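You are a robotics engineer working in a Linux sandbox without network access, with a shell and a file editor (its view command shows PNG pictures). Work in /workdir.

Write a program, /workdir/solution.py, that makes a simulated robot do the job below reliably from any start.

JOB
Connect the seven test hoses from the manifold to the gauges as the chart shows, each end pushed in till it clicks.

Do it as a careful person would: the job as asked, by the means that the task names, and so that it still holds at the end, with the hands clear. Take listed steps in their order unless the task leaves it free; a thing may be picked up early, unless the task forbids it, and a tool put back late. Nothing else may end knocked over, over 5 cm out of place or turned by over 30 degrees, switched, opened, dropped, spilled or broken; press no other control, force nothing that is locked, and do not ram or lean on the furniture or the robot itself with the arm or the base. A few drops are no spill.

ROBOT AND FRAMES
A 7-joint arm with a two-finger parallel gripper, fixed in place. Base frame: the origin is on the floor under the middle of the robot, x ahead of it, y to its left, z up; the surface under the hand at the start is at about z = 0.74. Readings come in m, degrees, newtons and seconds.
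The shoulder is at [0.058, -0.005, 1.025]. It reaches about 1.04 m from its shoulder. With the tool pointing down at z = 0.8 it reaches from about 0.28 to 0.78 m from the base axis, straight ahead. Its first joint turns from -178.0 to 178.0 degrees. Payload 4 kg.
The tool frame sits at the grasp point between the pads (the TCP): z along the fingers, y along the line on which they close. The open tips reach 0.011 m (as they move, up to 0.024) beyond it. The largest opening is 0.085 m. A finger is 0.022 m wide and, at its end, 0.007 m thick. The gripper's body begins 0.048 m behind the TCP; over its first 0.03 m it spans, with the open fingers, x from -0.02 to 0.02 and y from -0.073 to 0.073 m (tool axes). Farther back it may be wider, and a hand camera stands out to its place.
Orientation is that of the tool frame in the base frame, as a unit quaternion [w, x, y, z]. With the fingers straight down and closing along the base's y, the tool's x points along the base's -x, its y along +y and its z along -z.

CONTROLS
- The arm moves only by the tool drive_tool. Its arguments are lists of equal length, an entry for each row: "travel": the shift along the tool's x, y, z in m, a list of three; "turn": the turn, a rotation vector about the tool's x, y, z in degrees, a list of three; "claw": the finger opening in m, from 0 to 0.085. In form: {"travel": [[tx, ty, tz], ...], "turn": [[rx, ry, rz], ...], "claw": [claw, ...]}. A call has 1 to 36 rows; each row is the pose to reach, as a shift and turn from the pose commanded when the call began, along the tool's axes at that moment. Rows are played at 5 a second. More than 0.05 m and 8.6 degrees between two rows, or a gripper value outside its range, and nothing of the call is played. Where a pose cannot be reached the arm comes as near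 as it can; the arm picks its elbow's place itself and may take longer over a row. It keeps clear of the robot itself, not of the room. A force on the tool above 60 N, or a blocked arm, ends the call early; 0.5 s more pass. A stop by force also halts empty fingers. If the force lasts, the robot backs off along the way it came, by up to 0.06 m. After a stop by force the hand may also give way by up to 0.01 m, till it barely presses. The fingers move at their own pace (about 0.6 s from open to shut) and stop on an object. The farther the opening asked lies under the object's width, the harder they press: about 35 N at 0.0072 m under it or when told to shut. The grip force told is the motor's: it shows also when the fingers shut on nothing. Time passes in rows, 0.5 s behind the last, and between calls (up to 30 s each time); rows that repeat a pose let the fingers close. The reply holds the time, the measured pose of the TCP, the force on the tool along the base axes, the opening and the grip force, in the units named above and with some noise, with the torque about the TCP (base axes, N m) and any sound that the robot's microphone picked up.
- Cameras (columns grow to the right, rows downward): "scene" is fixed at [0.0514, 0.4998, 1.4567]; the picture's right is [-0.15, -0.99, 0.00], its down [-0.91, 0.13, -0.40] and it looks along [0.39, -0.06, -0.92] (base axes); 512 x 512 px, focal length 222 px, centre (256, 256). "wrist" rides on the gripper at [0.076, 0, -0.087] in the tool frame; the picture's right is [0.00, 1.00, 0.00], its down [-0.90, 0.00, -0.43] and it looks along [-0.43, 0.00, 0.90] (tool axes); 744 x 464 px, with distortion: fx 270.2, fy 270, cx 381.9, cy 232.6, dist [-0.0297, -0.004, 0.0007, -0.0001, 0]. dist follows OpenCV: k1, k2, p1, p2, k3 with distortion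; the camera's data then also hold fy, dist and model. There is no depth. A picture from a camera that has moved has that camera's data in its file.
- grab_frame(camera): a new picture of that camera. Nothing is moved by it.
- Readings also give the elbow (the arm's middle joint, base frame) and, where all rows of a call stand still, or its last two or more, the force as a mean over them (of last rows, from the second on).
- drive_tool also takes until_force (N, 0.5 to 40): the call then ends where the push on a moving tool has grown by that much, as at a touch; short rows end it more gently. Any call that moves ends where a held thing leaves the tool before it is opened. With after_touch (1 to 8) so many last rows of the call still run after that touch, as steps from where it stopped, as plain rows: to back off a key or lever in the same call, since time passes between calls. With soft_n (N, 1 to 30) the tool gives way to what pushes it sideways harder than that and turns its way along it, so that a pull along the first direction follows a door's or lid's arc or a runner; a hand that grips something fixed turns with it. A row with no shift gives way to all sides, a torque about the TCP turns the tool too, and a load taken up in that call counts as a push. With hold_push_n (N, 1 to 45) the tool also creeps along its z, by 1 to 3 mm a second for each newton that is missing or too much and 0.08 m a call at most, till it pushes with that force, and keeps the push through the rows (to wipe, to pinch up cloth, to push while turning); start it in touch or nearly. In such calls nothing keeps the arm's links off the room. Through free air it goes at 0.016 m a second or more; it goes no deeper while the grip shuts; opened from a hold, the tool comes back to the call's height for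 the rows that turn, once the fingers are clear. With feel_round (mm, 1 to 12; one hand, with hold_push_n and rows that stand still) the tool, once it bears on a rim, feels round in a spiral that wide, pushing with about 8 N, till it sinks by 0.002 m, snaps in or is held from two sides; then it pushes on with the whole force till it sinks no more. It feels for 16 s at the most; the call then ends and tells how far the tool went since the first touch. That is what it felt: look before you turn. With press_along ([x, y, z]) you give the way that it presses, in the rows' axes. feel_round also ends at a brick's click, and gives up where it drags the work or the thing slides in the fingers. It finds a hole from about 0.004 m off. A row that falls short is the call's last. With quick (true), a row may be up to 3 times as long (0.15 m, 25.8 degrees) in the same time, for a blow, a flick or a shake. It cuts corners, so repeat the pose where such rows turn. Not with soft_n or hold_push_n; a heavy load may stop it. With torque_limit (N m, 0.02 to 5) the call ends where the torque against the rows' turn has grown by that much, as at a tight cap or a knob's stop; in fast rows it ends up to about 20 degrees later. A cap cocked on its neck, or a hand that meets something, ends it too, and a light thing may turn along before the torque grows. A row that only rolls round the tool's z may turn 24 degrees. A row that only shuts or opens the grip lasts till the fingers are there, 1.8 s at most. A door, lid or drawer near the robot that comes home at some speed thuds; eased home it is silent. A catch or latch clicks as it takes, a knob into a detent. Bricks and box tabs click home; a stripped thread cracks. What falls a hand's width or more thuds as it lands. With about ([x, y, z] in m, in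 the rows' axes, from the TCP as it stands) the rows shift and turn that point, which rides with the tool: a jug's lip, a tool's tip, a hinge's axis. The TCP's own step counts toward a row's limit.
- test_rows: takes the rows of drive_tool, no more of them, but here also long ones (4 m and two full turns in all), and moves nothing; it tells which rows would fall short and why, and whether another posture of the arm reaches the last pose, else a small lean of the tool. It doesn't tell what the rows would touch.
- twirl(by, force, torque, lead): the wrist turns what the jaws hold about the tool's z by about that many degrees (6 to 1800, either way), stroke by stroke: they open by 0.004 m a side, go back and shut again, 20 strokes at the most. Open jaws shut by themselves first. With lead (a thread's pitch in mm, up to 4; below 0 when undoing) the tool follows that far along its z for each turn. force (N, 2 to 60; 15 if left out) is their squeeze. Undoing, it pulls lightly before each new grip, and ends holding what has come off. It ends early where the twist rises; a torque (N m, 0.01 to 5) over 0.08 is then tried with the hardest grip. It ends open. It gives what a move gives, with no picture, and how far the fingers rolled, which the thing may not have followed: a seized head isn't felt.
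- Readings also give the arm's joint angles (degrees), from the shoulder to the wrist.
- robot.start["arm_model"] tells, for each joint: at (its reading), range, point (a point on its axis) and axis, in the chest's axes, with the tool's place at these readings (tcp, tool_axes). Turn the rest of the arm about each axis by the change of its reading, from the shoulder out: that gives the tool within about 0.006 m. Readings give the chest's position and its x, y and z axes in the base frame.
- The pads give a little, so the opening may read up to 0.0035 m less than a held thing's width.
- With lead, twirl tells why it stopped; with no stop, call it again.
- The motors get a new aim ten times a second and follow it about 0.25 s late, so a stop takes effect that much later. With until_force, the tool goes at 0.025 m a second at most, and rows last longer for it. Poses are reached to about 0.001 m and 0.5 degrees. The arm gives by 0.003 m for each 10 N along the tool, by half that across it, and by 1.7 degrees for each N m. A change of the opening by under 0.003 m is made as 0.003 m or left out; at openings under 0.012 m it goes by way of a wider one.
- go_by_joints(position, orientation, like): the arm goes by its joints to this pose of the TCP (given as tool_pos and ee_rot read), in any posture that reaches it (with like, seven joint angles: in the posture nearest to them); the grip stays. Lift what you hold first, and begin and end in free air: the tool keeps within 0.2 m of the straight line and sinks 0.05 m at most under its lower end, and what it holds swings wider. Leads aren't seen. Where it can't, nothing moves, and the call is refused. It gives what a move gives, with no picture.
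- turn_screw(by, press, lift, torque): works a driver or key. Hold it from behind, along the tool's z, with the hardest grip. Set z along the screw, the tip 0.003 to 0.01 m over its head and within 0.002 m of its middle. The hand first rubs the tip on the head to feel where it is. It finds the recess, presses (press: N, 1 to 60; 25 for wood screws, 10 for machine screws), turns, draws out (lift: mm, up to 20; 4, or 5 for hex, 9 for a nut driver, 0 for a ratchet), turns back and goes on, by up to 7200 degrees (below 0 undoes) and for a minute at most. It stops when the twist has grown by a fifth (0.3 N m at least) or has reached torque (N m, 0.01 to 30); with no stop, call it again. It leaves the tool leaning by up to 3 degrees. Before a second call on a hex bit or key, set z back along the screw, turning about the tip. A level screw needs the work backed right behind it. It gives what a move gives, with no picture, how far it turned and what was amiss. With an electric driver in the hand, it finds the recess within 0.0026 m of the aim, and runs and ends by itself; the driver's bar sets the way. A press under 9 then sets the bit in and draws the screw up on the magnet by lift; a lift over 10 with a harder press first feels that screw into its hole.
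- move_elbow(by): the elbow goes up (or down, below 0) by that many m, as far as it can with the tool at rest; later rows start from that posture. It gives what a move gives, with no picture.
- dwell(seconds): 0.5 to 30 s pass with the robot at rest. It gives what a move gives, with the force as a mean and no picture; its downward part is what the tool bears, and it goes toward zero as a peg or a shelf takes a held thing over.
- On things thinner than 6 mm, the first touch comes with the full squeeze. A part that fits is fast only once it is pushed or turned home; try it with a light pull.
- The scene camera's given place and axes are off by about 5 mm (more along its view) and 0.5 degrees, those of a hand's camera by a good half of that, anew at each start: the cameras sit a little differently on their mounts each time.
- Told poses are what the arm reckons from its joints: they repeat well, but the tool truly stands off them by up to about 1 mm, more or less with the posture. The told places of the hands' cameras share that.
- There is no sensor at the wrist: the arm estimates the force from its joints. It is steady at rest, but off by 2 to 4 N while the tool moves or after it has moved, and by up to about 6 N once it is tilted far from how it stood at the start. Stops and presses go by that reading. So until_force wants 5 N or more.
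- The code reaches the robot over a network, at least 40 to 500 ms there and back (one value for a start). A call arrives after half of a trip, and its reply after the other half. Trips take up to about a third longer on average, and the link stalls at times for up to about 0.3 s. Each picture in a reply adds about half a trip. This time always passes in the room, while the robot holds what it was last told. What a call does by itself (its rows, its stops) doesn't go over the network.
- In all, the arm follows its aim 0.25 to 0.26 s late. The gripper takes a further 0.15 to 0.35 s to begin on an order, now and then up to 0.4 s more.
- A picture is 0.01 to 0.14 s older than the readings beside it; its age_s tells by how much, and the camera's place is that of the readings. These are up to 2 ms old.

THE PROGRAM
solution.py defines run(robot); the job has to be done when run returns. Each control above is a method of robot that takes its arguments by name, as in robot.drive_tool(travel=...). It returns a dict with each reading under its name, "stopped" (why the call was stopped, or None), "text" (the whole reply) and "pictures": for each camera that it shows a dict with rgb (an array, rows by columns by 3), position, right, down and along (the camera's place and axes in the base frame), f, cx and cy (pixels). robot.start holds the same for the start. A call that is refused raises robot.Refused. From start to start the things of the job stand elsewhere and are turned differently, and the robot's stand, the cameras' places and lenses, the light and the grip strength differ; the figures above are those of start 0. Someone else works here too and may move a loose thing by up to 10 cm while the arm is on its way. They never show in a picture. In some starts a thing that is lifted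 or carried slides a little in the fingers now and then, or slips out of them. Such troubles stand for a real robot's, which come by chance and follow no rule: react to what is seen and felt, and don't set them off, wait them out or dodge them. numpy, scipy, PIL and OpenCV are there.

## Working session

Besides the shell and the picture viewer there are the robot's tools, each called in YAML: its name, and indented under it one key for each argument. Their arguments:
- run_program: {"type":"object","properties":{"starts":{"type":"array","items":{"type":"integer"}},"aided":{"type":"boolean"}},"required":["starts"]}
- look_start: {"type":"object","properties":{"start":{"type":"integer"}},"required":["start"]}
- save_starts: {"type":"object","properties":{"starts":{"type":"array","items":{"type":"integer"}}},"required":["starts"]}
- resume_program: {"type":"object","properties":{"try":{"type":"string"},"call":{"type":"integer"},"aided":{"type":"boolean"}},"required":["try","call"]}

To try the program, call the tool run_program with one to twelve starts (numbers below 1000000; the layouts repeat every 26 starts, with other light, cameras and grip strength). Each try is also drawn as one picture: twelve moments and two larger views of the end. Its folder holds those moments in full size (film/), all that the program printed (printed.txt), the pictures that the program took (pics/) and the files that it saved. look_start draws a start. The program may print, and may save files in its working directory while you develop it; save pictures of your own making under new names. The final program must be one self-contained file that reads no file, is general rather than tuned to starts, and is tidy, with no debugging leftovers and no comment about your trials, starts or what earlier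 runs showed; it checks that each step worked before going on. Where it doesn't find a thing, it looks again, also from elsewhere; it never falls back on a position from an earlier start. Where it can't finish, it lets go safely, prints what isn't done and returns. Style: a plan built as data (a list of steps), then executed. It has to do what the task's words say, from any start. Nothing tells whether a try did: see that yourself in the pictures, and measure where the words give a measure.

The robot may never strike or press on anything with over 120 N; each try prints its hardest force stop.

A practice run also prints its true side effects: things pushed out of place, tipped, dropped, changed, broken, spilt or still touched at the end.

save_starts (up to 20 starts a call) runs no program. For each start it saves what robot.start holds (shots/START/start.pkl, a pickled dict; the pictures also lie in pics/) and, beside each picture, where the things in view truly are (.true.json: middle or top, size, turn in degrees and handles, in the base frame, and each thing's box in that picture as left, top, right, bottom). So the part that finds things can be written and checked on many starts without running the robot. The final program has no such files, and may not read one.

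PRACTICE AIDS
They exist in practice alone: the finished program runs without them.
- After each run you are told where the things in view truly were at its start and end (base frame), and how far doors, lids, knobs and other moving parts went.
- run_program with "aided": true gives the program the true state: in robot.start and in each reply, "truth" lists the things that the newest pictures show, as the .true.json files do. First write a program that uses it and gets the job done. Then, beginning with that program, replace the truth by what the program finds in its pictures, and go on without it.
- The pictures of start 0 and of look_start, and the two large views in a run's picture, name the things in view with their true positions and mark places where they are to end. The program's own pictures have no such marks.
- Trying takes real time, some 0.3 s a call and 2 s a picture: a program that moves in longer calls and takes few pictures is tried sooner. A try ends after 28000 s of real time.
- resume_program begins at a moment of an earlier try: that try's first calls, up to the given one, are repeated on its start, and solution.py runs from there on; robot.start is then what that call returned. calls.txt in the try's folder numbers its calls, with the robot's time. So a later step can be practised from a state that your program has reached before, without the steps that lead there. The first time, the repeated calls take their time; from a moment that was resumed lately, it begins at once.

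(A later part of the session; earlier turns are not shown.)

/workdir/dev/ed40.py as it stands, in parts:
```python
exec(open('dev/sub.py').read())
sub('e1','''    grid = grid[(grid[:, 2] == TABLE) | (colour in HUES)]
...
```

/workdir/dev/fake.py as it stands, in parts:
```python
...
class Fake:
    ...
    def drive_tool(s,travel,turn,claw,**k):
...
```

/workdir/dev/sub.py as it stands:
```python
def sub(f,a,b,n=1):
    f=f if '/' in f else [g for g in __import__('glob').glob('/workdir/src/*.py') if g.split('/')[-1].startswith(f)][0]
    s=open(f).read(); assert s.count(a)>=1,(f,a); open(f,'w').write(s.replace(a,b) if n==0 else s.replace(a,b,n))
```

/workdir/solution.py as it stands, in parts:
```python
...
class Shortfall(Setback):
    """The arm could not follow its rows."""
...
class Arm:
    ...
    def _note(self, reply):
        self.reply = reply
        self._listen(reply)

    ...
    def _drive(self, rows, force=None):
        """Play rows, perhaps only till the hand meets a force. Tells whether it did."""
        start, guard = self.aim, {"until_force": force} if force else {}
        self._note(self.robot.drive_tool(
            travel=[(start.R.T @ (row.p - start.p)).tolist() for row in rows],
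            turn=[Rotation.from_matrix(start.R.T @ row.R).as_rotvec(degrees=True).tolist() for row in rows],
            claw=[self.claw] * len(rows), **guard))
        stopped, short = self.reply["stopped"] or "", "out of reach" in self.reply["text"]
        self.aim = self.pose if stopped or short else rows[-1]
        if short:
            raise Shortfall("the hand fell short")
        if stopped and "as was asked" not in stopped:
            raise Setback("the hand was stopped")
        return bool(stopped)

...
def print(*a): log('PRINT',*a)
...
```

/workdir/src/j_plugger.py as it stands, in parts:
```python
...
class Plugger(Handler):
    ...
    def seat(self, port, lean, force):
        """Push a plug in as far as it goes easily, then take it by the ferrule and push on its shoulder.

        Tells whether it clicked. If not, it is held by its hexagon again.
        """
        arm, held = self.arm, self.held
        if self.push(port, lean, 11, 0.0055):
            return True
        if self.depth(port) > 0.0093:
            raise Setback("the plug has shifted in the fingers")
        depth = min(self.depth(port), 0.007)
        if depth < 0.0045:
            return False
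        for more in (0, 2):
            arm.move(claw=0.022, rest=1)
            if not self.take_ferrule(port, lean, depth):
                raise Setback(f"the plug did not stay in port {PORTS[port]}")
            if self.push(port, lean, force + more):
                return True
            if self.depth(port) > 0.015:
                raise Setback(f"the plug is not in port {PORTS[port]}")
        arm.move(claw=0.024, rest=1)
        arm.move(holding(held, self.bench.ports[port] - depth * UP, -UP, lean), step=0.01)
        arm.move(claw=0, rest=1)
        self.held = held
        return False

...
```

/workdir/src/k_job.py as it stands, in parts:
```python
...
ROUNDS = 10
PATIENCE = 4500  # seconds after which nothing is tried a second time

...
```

```bash
cd /workdir; cat src/e1_hose.py src/e2_grasp.py src/f_room.py
```

```text
# ---------------------------------------------------------------- hoses and plugs

LOOSE_CUES = {"hex outline": 0.2, "hex ridges": 0.1, "hex end": 0.1, "hex blots": -0.2, "nose": 0.1, "tip": 0.05,
              "ferrule": 0.1, "hose edges": 0.1, "collar edge": 0.05, "hose": 0.25, "collar": 0.1, "collar ends": 0.15,
              "tinted ferrule": -0.12, "tinted hex": -0.08}
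HELD_CUES = {"hex ridges": 0.25, "hex end": 0.15, "hex back": 0.1, "hex blots": -0.25, "nose": 0.25, "tip": 0.1,
             "ferrule": 0.1, "ferrule end": 0.08, "hose edges": 0.05, "collar sides": 0.07}
SEATED_CUES = {"hex end": 0.3, "collar": 0.2, "collar ends": 0.15, "ferrule end": 0.1, "collar sides": 0.1,
               "hex outline": 0.1, "tinted ferrule": -0.08, "hex blots": -0.07, "tinted hex": -0.04}


def across(way, upward=UP):
    """Two unit vectors square to a direction: one sideways, one upward."""
    first = unit(np.cross(upward + [1e-4, 2e-4, 0], way))
    return first, np.cross(way, first)


def hose_match(pictures, colour, points, ways):
    """How well the pictures show a hose of this colour running through points, from 0 to 1."""
    total = weight = np.zeros(points.shape[:-1])
    for picture in pictures:
        side = 0.005 * unit(np.cross(ways, points - picture.position))
        uv = picture.project(np.stack([points, points + side, points - side]))
        middle, left, right = sample(picture.tint(colour), uv)
        seen = picture.shows(uv[0])
        total = total + seen * np.sqrt(np.clip(middle - 0.8 * np.maximum(left, right), 0, 1) + 0.01)
        weight = weight + seen
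    return ((total + 0.15) / (weight + 0.6)) ** 2


def trace_hose(pictures, colour, start, way, ceiling, goal=None, step=0.006, beam=300):
    """Follow a hose in space from one ferrule, perhaps to a known upright one. Gives its points and how well each showed."""
    bends = np.radians([0] + [9] * 6 + [19] * 6 + [31] * 6)[:, None]
    around = np.radians([0] + [*range(0, 360, 60), *range(30, 360, 60), *range(0, 360, 60)])[:, None]
    paths, seen, ways, gain = start[None, None], np.ones((1, 1)), way[None], np.zeros(1)
    for left in np.arange(round(HOSE_LENGTH / step))[::-1] * step:
        first, second = (axis[:, None] for axis in across(ways))
        ways = np.cos(bends) * ways[:, None] + np.sin(bends) * (np.cos(around) * first + np.sin(around) * second)
        points = paths[:, -1, None] + step * ways
        match = hose_match(pictures, colour, points, ways)
        height = points[..., 2] - TABLE
        astray = 100 * over(0.002, height) + 8 * over(height, ceiling)
        if goal is not None:
            to_goal = goal + min(left, 0.018) * UP - points
            detour = 0.02 * (1 - dot(unit(to_goal), ways)) * (left > 0.03)
            astray += 15 * over(np.linalg.norm(to_goal, axis=-1) + detour, over(left, 0.018) + 0.008)
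        gain = (gain[:, None] + 0.7 * np.tanh(match / 0.4) - 0.9 * bends[:, 0] ** 2 - astray).ravel()
        points, ways, match = points.reshape(-1, 3), ways.reshape(-1, 3), match.ravel()
        order = np.argsort(-gain)[:8 * beam]
        cells = np.round(np.c_[points[order] / 0.0025, ways[order] / 0.3]) @ 307.0 ** np.arange(6)
        keep = order[np.sort(np.unique(cells, return_index=True)[1])[:beam]]
        parents = keep // len(bends)
        paths = np.concatenate([paths[parents], points[keep, None]], 1)
        seen, ways, gain = np.c_[seen[parents], match[keep]], ways[keep], gain[keep]
    return paths[0], seen[0]


def plug_cues(picture, colour, centre, way, roll, weights, upward=UP):
    """For plug poses, how well one picture shows their outline and colours, and what its word is worth.

    At a roll of zero, a flat of the hexagon faces upward.
    """
    sight = centre - picture.position
    side = unit(np.cross(way, sight))
    front = np.cross(way, side)
    axes = np.stack([way, side, front], 1) / 1000
    pixel = np.linalg.norm(sight, axis=1)[:, None, None] / picture.focal[0]
    first, second = across(way, upward)
    twist = (roll + np.arctan2(dot(front, first), dot(front, second)) + np.pi / 6) % (np.pi / 3) - np.pi / 6
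    twist = np.degrees(twist)[:, None]

    def surface(along, radius, angle):
        """Points on the plug: mm along it, mm from its axis, degrees from the side that faces the camera."""
        local = np.broadcast_arrays(along, radius * np.sin(np.radians(angle)), radius * np.cos(np.radians(angle)))
        return centre[:, None] + np.stack(local, -1) @ axes

    def contrast(one, other):
        uv = picture.project(np.stack([one, other]))
        one, other = sample(picture.tones(), uv)
        seen = picture.shows(uv).all(0)
        jump = np.linalg.norm(((one - other) * seen[..., None]).sum(1), axis=1) / np.maximum(seen.sum(1), 1)
        return np.where(seen.any(1), jump / (jump + 0.2), 0.4)

    def edge(points, normal):
        return contrast(points + pixel * normal[:, None], points - pixel * normal[:, None])

    def sides(along, radius, angles=(-90, 90)):
        return np.mean([edge(surface(np.array(along), radius, angle), side) for angle in angles], 0)

    def tint(along, radius, angle):
        uv = picture.project(surface(np.array(along), np.array(radius), np.array(angle)))
        return np.where(picture.shows(uv), np.minimum(sample(picture.tint(colour), uv), 1), 0.4).mean(1)

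    def face(along, angles):
        """Points on the hexagon's flats."""
        angles = np.array(angles)
        return surface(along, 7.5 / np.cos(np.radians((angles + 30) % 60 - 30)), twist + angles)

    stub, hexagon = [-27.5, -30, -33], [-6, -1, 5, 10]
    cues = {
        "hex outline": lambda: sides(hexagon, 8.66, (twist - 90, twist + 90)),
        "hex ridges": lambda: (sides([-6, -3, 0], 8.66, (twist - 30, twist + 30))
                               + sides([4, 7, 10], 8.66, (twist - 30, twist + 30))) / 2,
        "hex end": lambda: np.mean([edge(face(12.2, [a - 12, a + 12]), way) for a in (-60, 0, 60)], 0),
        "hex back": lambda: np.mean([edge(face(-8.2, [a - 12, a + 12]), way) for a in (-60, 0, 60)], 0),
        "hex blots": lambda: np.mean([contrast(face(a, [b]), face(a + 5, [-b])) for a in (-6, -1, 5) for b in (-15, 15)], 0),
        "nose": lambda: sides([17, 19, 21, 23], 3.5),
        "tip": lambda: edge(surface(25, 2.6, np.array([-40, 0, 40])), way),
        "ferrule": lambda: sides([-23, -20, -17], 4.4),
        "ferrule end": lambda: edge(surface(-24.6, 4.4, np.array([-50, -25, 0, 25, 50])), way),
        "hose edges": lambda: sides(stub, 2.3),
        "collar edge": lambda: edge(face(-8.5, [-55, -28, 0, 28, 55]), way),
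        "collar sides": lambda: sides([-11.7, -10.3], 6),
        "hose": lambda: tint(stub, 0, 0) - 0.8 * np.maximum(tint(stub, 6, -90), tint(stub, 6, 90)),
        "collar": lambda: tint(-11, 6, [-30, 0, 30]),
        "collar ends": lambda: np.minimum(tint(-11, 6, [-55, -70]), tint(-11, 6, [55, 70])),
        "tinted ferrule": lambda: tint([-22.5, -22.5, -20, -20], 4.4, [-15, 15, -30, 30]),
        "tinted hex": lambda: tint([-5, -5, -5, 3], 7.5, [-40, 0, 40, 0]),
    }
    in_view = picture.shows(picture.project(surface(np.arange(-30, 30, 10), 0, 0))).mean(1)
    score = sum(weight * cues[name]() for name, weight in weights.items())
    return score, in_view ** 2 / np.maximum(pixel[:, 0, 0], 0.0007)


def plug_match(pictures, colour, centre, way, roll, weights=LOOSE_CUES):
    """How well plug poses explain the pictures: about 0.7 for a plug, under 0.45 for anything else."""
    total, weight = 0.0, 250.0
    for picture in pictures:
        if picture.shows(picture.project(centre)).any():
            score, worth = plug_cues(picture, colour, centre, way, roll, weights)
            total, weight = total + worth * score, weight + worth
    return total / weight + np.zeros(len(centre))


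def climb(score, spread, rounds, count):
    """The values that score best, found by sampling around the best so far."""
    random = np.random.default_rng(0)
    mean, cover = np.zeros(len(spread)), np.diag(np.square(spread))
    for _ in range(rounds):
        tries = random.multivariate_normal(mean, cover, count)
        scores = score(tries)
        best = tries[np.argsort(-scores)[:count // 8]]
        cover = 0.75 * (best - mean).T @ (best - mean) / len(best) + 0.15 * cover
        mean = best.mean(0)
    return mean, float(scores.max())


def varied(plug, changes, upward=UP):
    """Centres and directions of a plug shifted along, beside and above itself and turned sideways and upward."""
    axes = np.stack([plug.way, *across(plug.way, upward)])
    return plug.centre + changes[..., :3] @ axes, unit(plug.way + changes[..., 3:5] @ axes[1:])


def fit_plug(pictures, colour, guess, spread=1.0, count=160):
    """Refine the pose of a loose plug."""
    def score(changes):
        centres, ways = varied(guess, changes)
        lowest = centres[:, 2] + np.minimum(0.013 * ways[:, 2] - 0.006, 0.025 * ways[:, 2] - 0.002)
        return plug_match(pictures, colour, centres, ways, changes[:, 5]) - 30 * np.maximum(TABLE - lowest, 0)

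    change, best = climb(score, np.r_[spread * np.array([0.003, 0.0015, 0.0015, 0.14, 0.14]), 0.5], 9, count)
    return Plug(*varied(guess, change), best)


def fit_held(picture, guess, play):
    """Refine the pose (tool frame) of a plug in the fingers. Toward the camera it is given only some play."""
    spread = np.array([0.003, 0.0005, 0.001 * play, 0.07 * play, 0.1 * play, 0.25])
    vary = partial(varied, guess._replace(centre=guess.centre * [1, 0, 1]), upward=np.array([1.0, 0, 0]))

    def score(changes):
        centres, ways, _ = in_base(Plug(*vary(changes), 0), picture.tool)
        match = plug_cues(picture, None, centres, ways, changes[:, 5], HELD_CUES, picture.tool.R[:, 0])[0]
        return match - 0.004 * np.square(changes / spread).sum(1)

    change, best = climb(score, spread, 14, 1200)
    return Plug(*vary(change), best)


def plug_rises(pictures, plugs):
    """How far upright plugs, given with their colours, stand over their places, and how well they show there.

    What all plugs in a picture have in common is put down to the camera.
    """
    step, count = 0.00025, 53
    beside, rise, roll = combinations([-0.001, 0, 0.001], (np.arange(count) - 16) * step, [0, 0.35, 0.7])
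    total, weight = np.zeros((len(plugs), count - 12)), np.full((len(plugs), 1), 100.0)
    for picture in pictures:
        curves, worths = [], []
        for colour, plug in plugs:
            side = unit(np.cross(UP, plug.centre - picture.position))
            centres = plug.centre + rise[:, None] * UP + beside[:, None] * side
            score, worth = plug_cues(picture, colour, centres, np.tile(plug.way, (len(rise), 1)), roll, SEATED_CUES, side)
            curves.append(worth.min() * score.reshape(count, -1).max(1))
            worths.append([worth.min()])
        bias = np.sum(curves, 0)[10:23].argmax()
        total, weight = total + np.array(curves)[:, bias:bias + count - 12], weight + worths
    return (total.argmax(1) - 10) * step, (total / weight).max(1)


def best_plugs(pictures, colour, centres, ways, count):
    """The best few distinct plugs among many guesses, each refined."""
    score = plug_match(pictures, colour, centres, ways, 0.0)
    plugs = []
    while len(plugs) < count and score.max() > 0:
        k = score.argmax()
        plugs.append(fit_plug(pictures, colour, Plug(centres[k], ways[k], 0)))
        score[(np.linalg.norm(centres - centres[k], axis=1) < 0.012) & (ways @ ways[k] > 0.7)] = 0
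    return sorted(plugs, key=lambda plug: -plug.score)


def follow_hose(pictures, colour, plug, ceiling):
    """The hose that leaves a known plug, with the plug at its other end: in line with it, or else behind a kink."""
    points, seen = trace_hose(pictures, colour, plug.centre - 0.025 * plug.way, -plug.way, ceiling)
    random, plugs = np.random.default_rng(0), []
    for count, kink, doubt, kept in ((900, 0.2, 0.001, 2), (5000, 1.0, 0.003, 4)):
        ends = random.integers(len(points) - 9, len(points), count)
        ways = unit(unit(points[ends] - points[ends - 2]) + random.normal(0, kink, (count, 3)))
        centres = points[ends] + ways * random.uniform(0.022, 0.04, (count, 1)) + random.normal(0, doubt, (count, 3))
        plugs = sorted(plugs + best_plugs(pictures, colour, centres, ways, kept), key=lambda plug: -plug.score)[:1]
        if plugs and plugs[0].score > 0.55 or seen.mean() < 0.45:
            break
    return Hose(points, seen, [plug] + plugs)


def rating(hose):
    """How sure a found hose is: about 3 for a true one."""
    return 2 * hose.seen.mean() + sum(plug.score for plug in hose.plugs) if hose else 0.0


def tinted(pictures, colour, points):
    """Those of the points that two or more pictures show, mostly in this colour."""
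    tint, seen = np.zeros((2, len(points)))
    for picture in pictures:
        uv = picture.project(points)
        tint, seen = tint + sample(picture.tint(colour) * picture.clear, uv), seen + picture.shows(uv)
    return points[(tint > 0.35 * (0.5 + seen)) & (seen > 1)]


def find_plugs(pictures, colour, bench):
    """The likeliest plugs of this colour that lie or lean anywhere on the bench. Lettering passes for black and white."""
    grid = lattice(bench.world([0, 0.11, 0]), bench.ex, bench.ey, 0.6, 0.33, 0.0025).reshape(-1, 3)
    grid[:, 2] = bench.surface(grid)
    grid = grid[(grid[:, 2] == TABLE) & (bench.local(grid)[:, 1] < 0.3) | (colour in HUES)]
    grid = np.vstack([tinted(pictures, colour, grid + height * UP) for height in np.arange(0.005, 0.045, 0.007)])
    ways = heading(np.radians(np.arange(0, 360, 15.0)))
    points, ways = np.repeat(grid, len(ways), 0), np.tile(ways, (len(grid), 1))
    slope = over(points[:, 2] - bench.surface(points), 0.005)[:, None] / 0.05
    ways = np.sqrt(1 - slope ** 2) * ways - slope * UP
    for back in (0, 0.007, 0.014):
        if len(points):
            keep = hose_match(pictures, colour, points - back * ways, ways) > 0.25
            points, ways = points[keep], ways[keep]
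    plugs = best_plugs(pictures, colour, points + 0.028 * ways + 0.001 * UP, ways, 5) if len(points) else []
    return [plug for plug in plugs if plug.score > 0.42]


def find_hose(pictures, colour, bench, ceiling=0.012):
    """A loose hose of this colour anywhere on the bench, or None."""
    hoses = [follow_hose(pictures, colour, plug, ceiling) for plug in find_plugs(pictures, colour, bench)[:3]]
    return max(hoses, key=rating, default=None)


# ---------------------------------------------------------------- grasps

Grasp = namedtuple("Grasp", "tilt roll depth claw flip")
READY = 0.03
FINGERTIP = 0.0244
PAD = np.array([-0.006, 0, 0.021])
SQUARE = Grasp(np.radians(56), 0, 0, 0.028, 1)


def grasp_pose(plug, grasp):
    """The tool pose that takes a plug by its hexagon, leaning back over the hose. Either may be arrays.

    The depth tells how far the gripping point of the pads lies past the plug's axis.
    """
    tilt, roll, depth, _, flip = (np.asarray(value, float)[..., None] for value in grasp)
    side, up = across(plug.way)
    normal = np.cos(roll) * up + np.sin(roll) * side
    axes = frame(np.sin(tilt) * plug.way - np.cos(tilt) * normal, flip * (np.cos(tilt) * plug.way + np.sin(tilt) * normal))
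    return Pose(plug.centre - depth * normal - axes @ PAD, axes)


def settled(plug):
    """A plug that seems to lie flat on the table, laid exactly so."""
    if abs(plug.way[2]) > 0.1 or plug.centre[2] > TABLE + 0.0105:
        return plug
    return Plug(at_height(plug.centre, 0.0075), unit(plug.way * [1, 1, 0]), plug.score)


def in_tool(plug, tool):
    return Plug(tool.R.T @ (plug.centre - tool.p), tool.R.T @ plug.way, plug.score)


def in_base(held, tool):
    return Plug(tool.p + (tool.R @ held.centre[..., None])[..., 0], (tool.R @ held.way[..., None])[..., 0], held.score)


def tip_of(plug):
    return plug.centre + 0.025 * plug.way


def holding(held, tip, way, lean):
    """The tool pose that puts a held plug's tip at a place, pointing one way, with the hand on the side of lean."""
    axes = frame(way, lean) @ frame(held.way, -UP).T
    return Pose(tip - axes @ tip_of(held), axes)


def pushing_grip():
    """A plug in the tool frame when the fingers are shut on its ferrule, their corners behind the hexagon."""
    way = np.array([np.sin(np.radians(40)), 0, np.cos(np.radians(40))])
    return Plug(np.array([0.011, 0, FINGERTIP]) + 0.012 * way, way, 1.0)


# ---------------------------------------------------------------- clearance

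FINGER = [(x, y, z, 0) for x in (-11, 0, 11) for y in (0, 7) for z in (24, 14)] + [
    (x * side, y, z, radius) for side in (-1, 1)
    for x, y, z, radius in ((4, 7, 2, 8), (4, 7, -13, 8), (6, 20, -28, 12), (6, 8, -40, 13), (6, 34, -55, 14))]
BODY = [(0, -25, -70, 22), (0, 0, -70, 22), (0, 25, -70, 22), (85, -10, -95, 22), (85, 10, -95, 22),
        (55, 0, -100, 18), (55, -25, -150, 27), (55, 25, -150, 27), (-42, 0, -98, 25)] + [
    (0, 0, z, 46) for z in range(-115, -340, -40)]
JAW = np.array([(0, 0, 0.003), (0, 0, -0.015), (0, 0, -0.033)])


def hand_balls(opening):
    """Centres (tool frame) and radii of balls that make up the hand."""
    fingers = [(x, side * (y + 500 * opening), z, radius) for x, y, z, radius in FINGER for side in (-1, 1)]
    balls = np.array(fingers + BODY) / 1000
    return balls[:, :3], balls[:, 3]


def outside(*beyond):
    """Signed distance from a box, given how far points lie beyond it along each axis."""
    beyond = np.stack(np.broadcast_arrays(*beyond))
    return np.linalg.norm(np.maximum(beyond, 0), axis=0) + np.minimum(beyond.max(0), 0)


def hose_gap(points, hoses):
    """Distance from hoses and their loose plugs."""
    gap = np.full(points.shape[:-1], 0.1)
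    plugs = [plug.centre + along * plug.way for hose in hoses for plug in hose.plugs
             for along in (-0.017, -0.007, 0.002, 0.009, 0.018)]
    for cloud, radius in (([point for hose in hoses for point in hose.points], 0.0025), (plugs, 0.008)):
        if cloud:
            gap = np.minimum(gap, spatial.cKDTree(cloud).query(points, distance_upper_bound=0.11)[0] - radius)
    return gap


def without(hose, handle):
    """A hose less the plug or stretch that is to be taken."""
    along = (hose.points - handle.centre) @ handle.way
    beside = np.linalg.norm(hose.points - handle.centre - along[:, None] * handle.way, axis=1)
    return Hose(hose.points[(abs(along) > 0.045) | (beside > 0.004 + 0.25 * abs(along))], None,
                [plug for plug in hose.plugs if np.linalg.norm(plug.centre - handle.centre) > 0.008])


def guessed(points):
    """A hose that is believed to run through points, but has not been seen there."""
    return Hose(points, np.zeros(len(points)), [])


def arch(ferrule, other):
    return guessed(curve(ferrule, 0.17 * UP, other, 0.17 * UP))


def trailing(ferrule, end):
    return guessed(curve(ferrule, 0.09 * UP, end, 0.3 * (ferrule - end)))


def outline(hose):
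    """The points of a hose and its plugs, and how well each showed."""
    plugs = [plug.centre + along * plug.way for plug in hose.plugs for along in np.arange(-0.018, 0.025, 0.006)]
    return np.vstack([hose.points, *plugs]), np.r_[hose.seen, np.full(len(plugs), 0.5)]


def crossings(upper, lower):
    """How many more times one hose passes over another than under it."""
    (a, a_seen), (b, b_seen) = outline(upper), outline(lower)
    apart = np.linalg.norm((a[:, None] - b)[..., :2], axis=-1)
    places, count = ndimage.label(apart < 0.0075, np.ones((3, 3)))
    total = 0
    for i, j in ndimage.minimum_position(apart, places, range(1, count + 1)):
        if apart[i, j] < 0.0043:
            here, there = slice(max(i - 1, 0), i + 2), slice(max(j - 1, 0), j + 2)
            total += np.sign(125 * (a[here, 2].mean() - b[there, 2].mean()) + a_seen[here].min() - b_seen[there].min())
    return total


class Room:
    """What is known to be on the bench, and how far the hand stays from it."""

    def __init__(self, bench):
        self.bench = bench
        self.hoses = {}
        self.seated = {}
        self.bends = {}
        self.misses = []

    def anchors(self, colour):
        return [port for port, owner in self.seated.items() if owner == colour]

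    def unseat(self, port):
        """Note that a port has lost its plug, which is to be looked for there."""
        colour = self.seated.pop(port, None)
        for anchor in self.anchors(colour):
            self.hoses[colour] = trailing(self.ferrule(anchor), self.bench.ports[port])

    def seated_plug(self, port):
        return Plug(self.bench.ports[port] + 0.013 * UP, -UP, 1.0)

    def ferrule(self, port):
        return self.bench.ports[port] + 0.038 * UP

    def others(self, colour):
        return [hose for name, hose in self.hoses.items() if name != colour]

    def hindering(self, colour):
        """The loose hoses that lie on this one, or where it is to go."""
        route = np.linspace(*self.bench.ports[ENDS[colour]], 20)
        own = self.hoses.get(colour)
        return [name for name, hose in self.hoses.items() if name != colour and not self.anchors(name)
                and (own and hose.plugs and crossings(hose, own) > 0
                     or np.linalg.norm((outline(hose)[0][:, None] - route)[..., :2], axis=-1).min() < 0.035)]

    def flop_costs(self, colour, port, bends):
        """What speaks against a hose bending these ways out of its first port: its arch falls the other way, onto free ports."""
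        ports = self.bench.ports
        chord = unit(ports[sum(ENDS[colour]) - port] - ports[port])
        free = [ports[gauge] - ports[port] for name, (_, gauge) in ENDS.items() if name != colour and gauge not in self.seated]
        return sum((3 + 2 * side @ self.bench.ey) * np.clip(0.2 - bends @ (side + 0.4 * chord), 0, 1)
                   for side in np.outer([-1, 1], np.cross(UP, chord)) if any(way @ side > 0 for way in free))

    def solid_gap(self, points):
        """Distance from the table, the fixtures, the seated plugs and the space left to the chart."""
        x, y, z = np.moveaxis(self.bench.local(points), -1, 0)
        ends = abs(x) - 0.162
        gaps = [z, outside(ends, abs(y + 0.002) - 0.027, z - PORT_HEIGHT),
                outside(ends, abs(y - 0.1775) - 0.0775, z - PORT_HEIGHT),
                np.maximum(outside(ends, abs(y - 0.2085) - 0.0465, z - 0.105),
                           0.81 * (z - PORT_HEIGHT) - 0.59 * (y - 0.162) - 0.012),
                outside(ends - 0.023, np.minimum(abs(y + 0.002), abs(y - 0.178)) - 0.012, z - 0.01),
                outside(abs(x) - 0.42, 0.89 * (0.27 + 0.5 * over(z, 0.08) - y), z - 0.36)]
        for u, v, _ in self.bench.local(self.bench.ports[list(self.seated)]):
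            away = np.hypot(x - u, y - v)
            gaps += [outside(away - 0.0087, z - 0.064), outside(away - 0.0045, z - 0.08)]
        return np.min(gaps, 0)

    def gaps(self, poses, opening, hoses):
        """For tool poses, the hand's least distance from solids, and that of its fingers and its body from hoses.

        The jaw between the fingers counts with them, since a hose can be trapped there.
        """
        centres, radii = hand_balls(opening)
        points, jaw = (poses.p[:, None] + local @ poses.R.transpose(0, 2, 1) for local in (centres, JAW))
        soft, tips = hose_gap(points, hoses) - radii, centres[:, 2] > 0
        fingers = np.minimum(soft[:, tips].min(1), hose_gap(jaw, hoses).min(1) - 0.007)
        return (self.solid_gap(points) - radii).min(1), fingers, soft[:, ~tips].min(1)
```

```bash
cd /workdir; export OMP_NUM_THREADS=1 OPENBLAS_NUM_THREADS=1; python3 - <<'E'
exec(open('dev/sub.py').read())
sub('b','''        self._note(self.robot.drive_tool(
            travel=[(start.R.T @ (row.p - start.p)).tolist() for row in rows],
            turn=[Rotation.from_matrix(start.R.T @ row.R).as_rotvec(degrees=True).tolist() for row in rows],
            claw=[self.claw] * len(rows), **guard))
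''','''        try:
            self._note(self.robot.drive_tool(
                travel=[(start.R.T @ (row.p - start.p)).tolist() for row in rows],
                turn=[Rotation.from_matrix(start.R.T @ row.R).as_rotvec(degrees=True).tolist() for row in rows],
                claw=[self.claw] * len(rows), **guard))
        except self.robot.Refused:
            raise Shortfall("the arm refused a move") from None
''')
sub('k','PATIENCE = 4500','PATIENCE = 4800')
E
sed -i 's/> 0.0093:/> 0.093:/' src/j_plugger.py; (timeout 150 python3 dev/fake.py 016_start23 2>&1 | tail -4 | cut -c1-200) & (FAULT=40 timeout 150 python3 dev/fake.py 016_start20 2>&1 | tail -4| cut -c1-200); wait; sed -i 's/> 0.093:/> 0.0093:/' src/j_plugger.py; diff -r src src_041 | grep -c '^[<>]'; grep -n "0.0093" src/j_plugger.py
./mk.sh; python3 -m pyflakes solution.py 2>&1 | head; wc solution.py; grep -nE "open\(|pickle|truth|log\(|start [0-9]|run 0" solution.py | head; python3 - <<'E'
import ast,re,collections
t=open('/workdir/solution.py').read(); tree=ast.parse(t)
names=[n.name for n in ast.walk(tree) if isinstance(n,(ast.FunctionDef,ast.ClassDef))]+[x.id for n in tree.body if isinstance(n,ast.Assign) for x in n.targets if isinstance(x,ast.Name)]
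print('unused:',[n for n in names if len(re.findall(r'\b'+n+r'\b',t))<2 and n!='__init__'], 'longest line',max(map(len,t.splitlines())))
E
cp solution.py final_042.py
```

```text
seated 14 t 1548.2 calls 582
seated 14 t 3794.3 calls 1348
52
196:        if self.depth(port) > 0.0093:
python3.13: No module named pyflakes
  2180  14005 114618 solution.py
420:            self.maps["tones"] = np.log(cv2.GaussianBlur(self.rgb, (0, 0), 0.6) + 25)
495:    light = np.log(sample(picture.rgb[..., :2].sum(2), picture.project(points)) + 30)
1422:                    + 0.8 * abs(grasps.tilt - options.tilt[0]) + steep + 0.5 * np.log(options.claw[0] / claw)
unused: [] longest line 137
```

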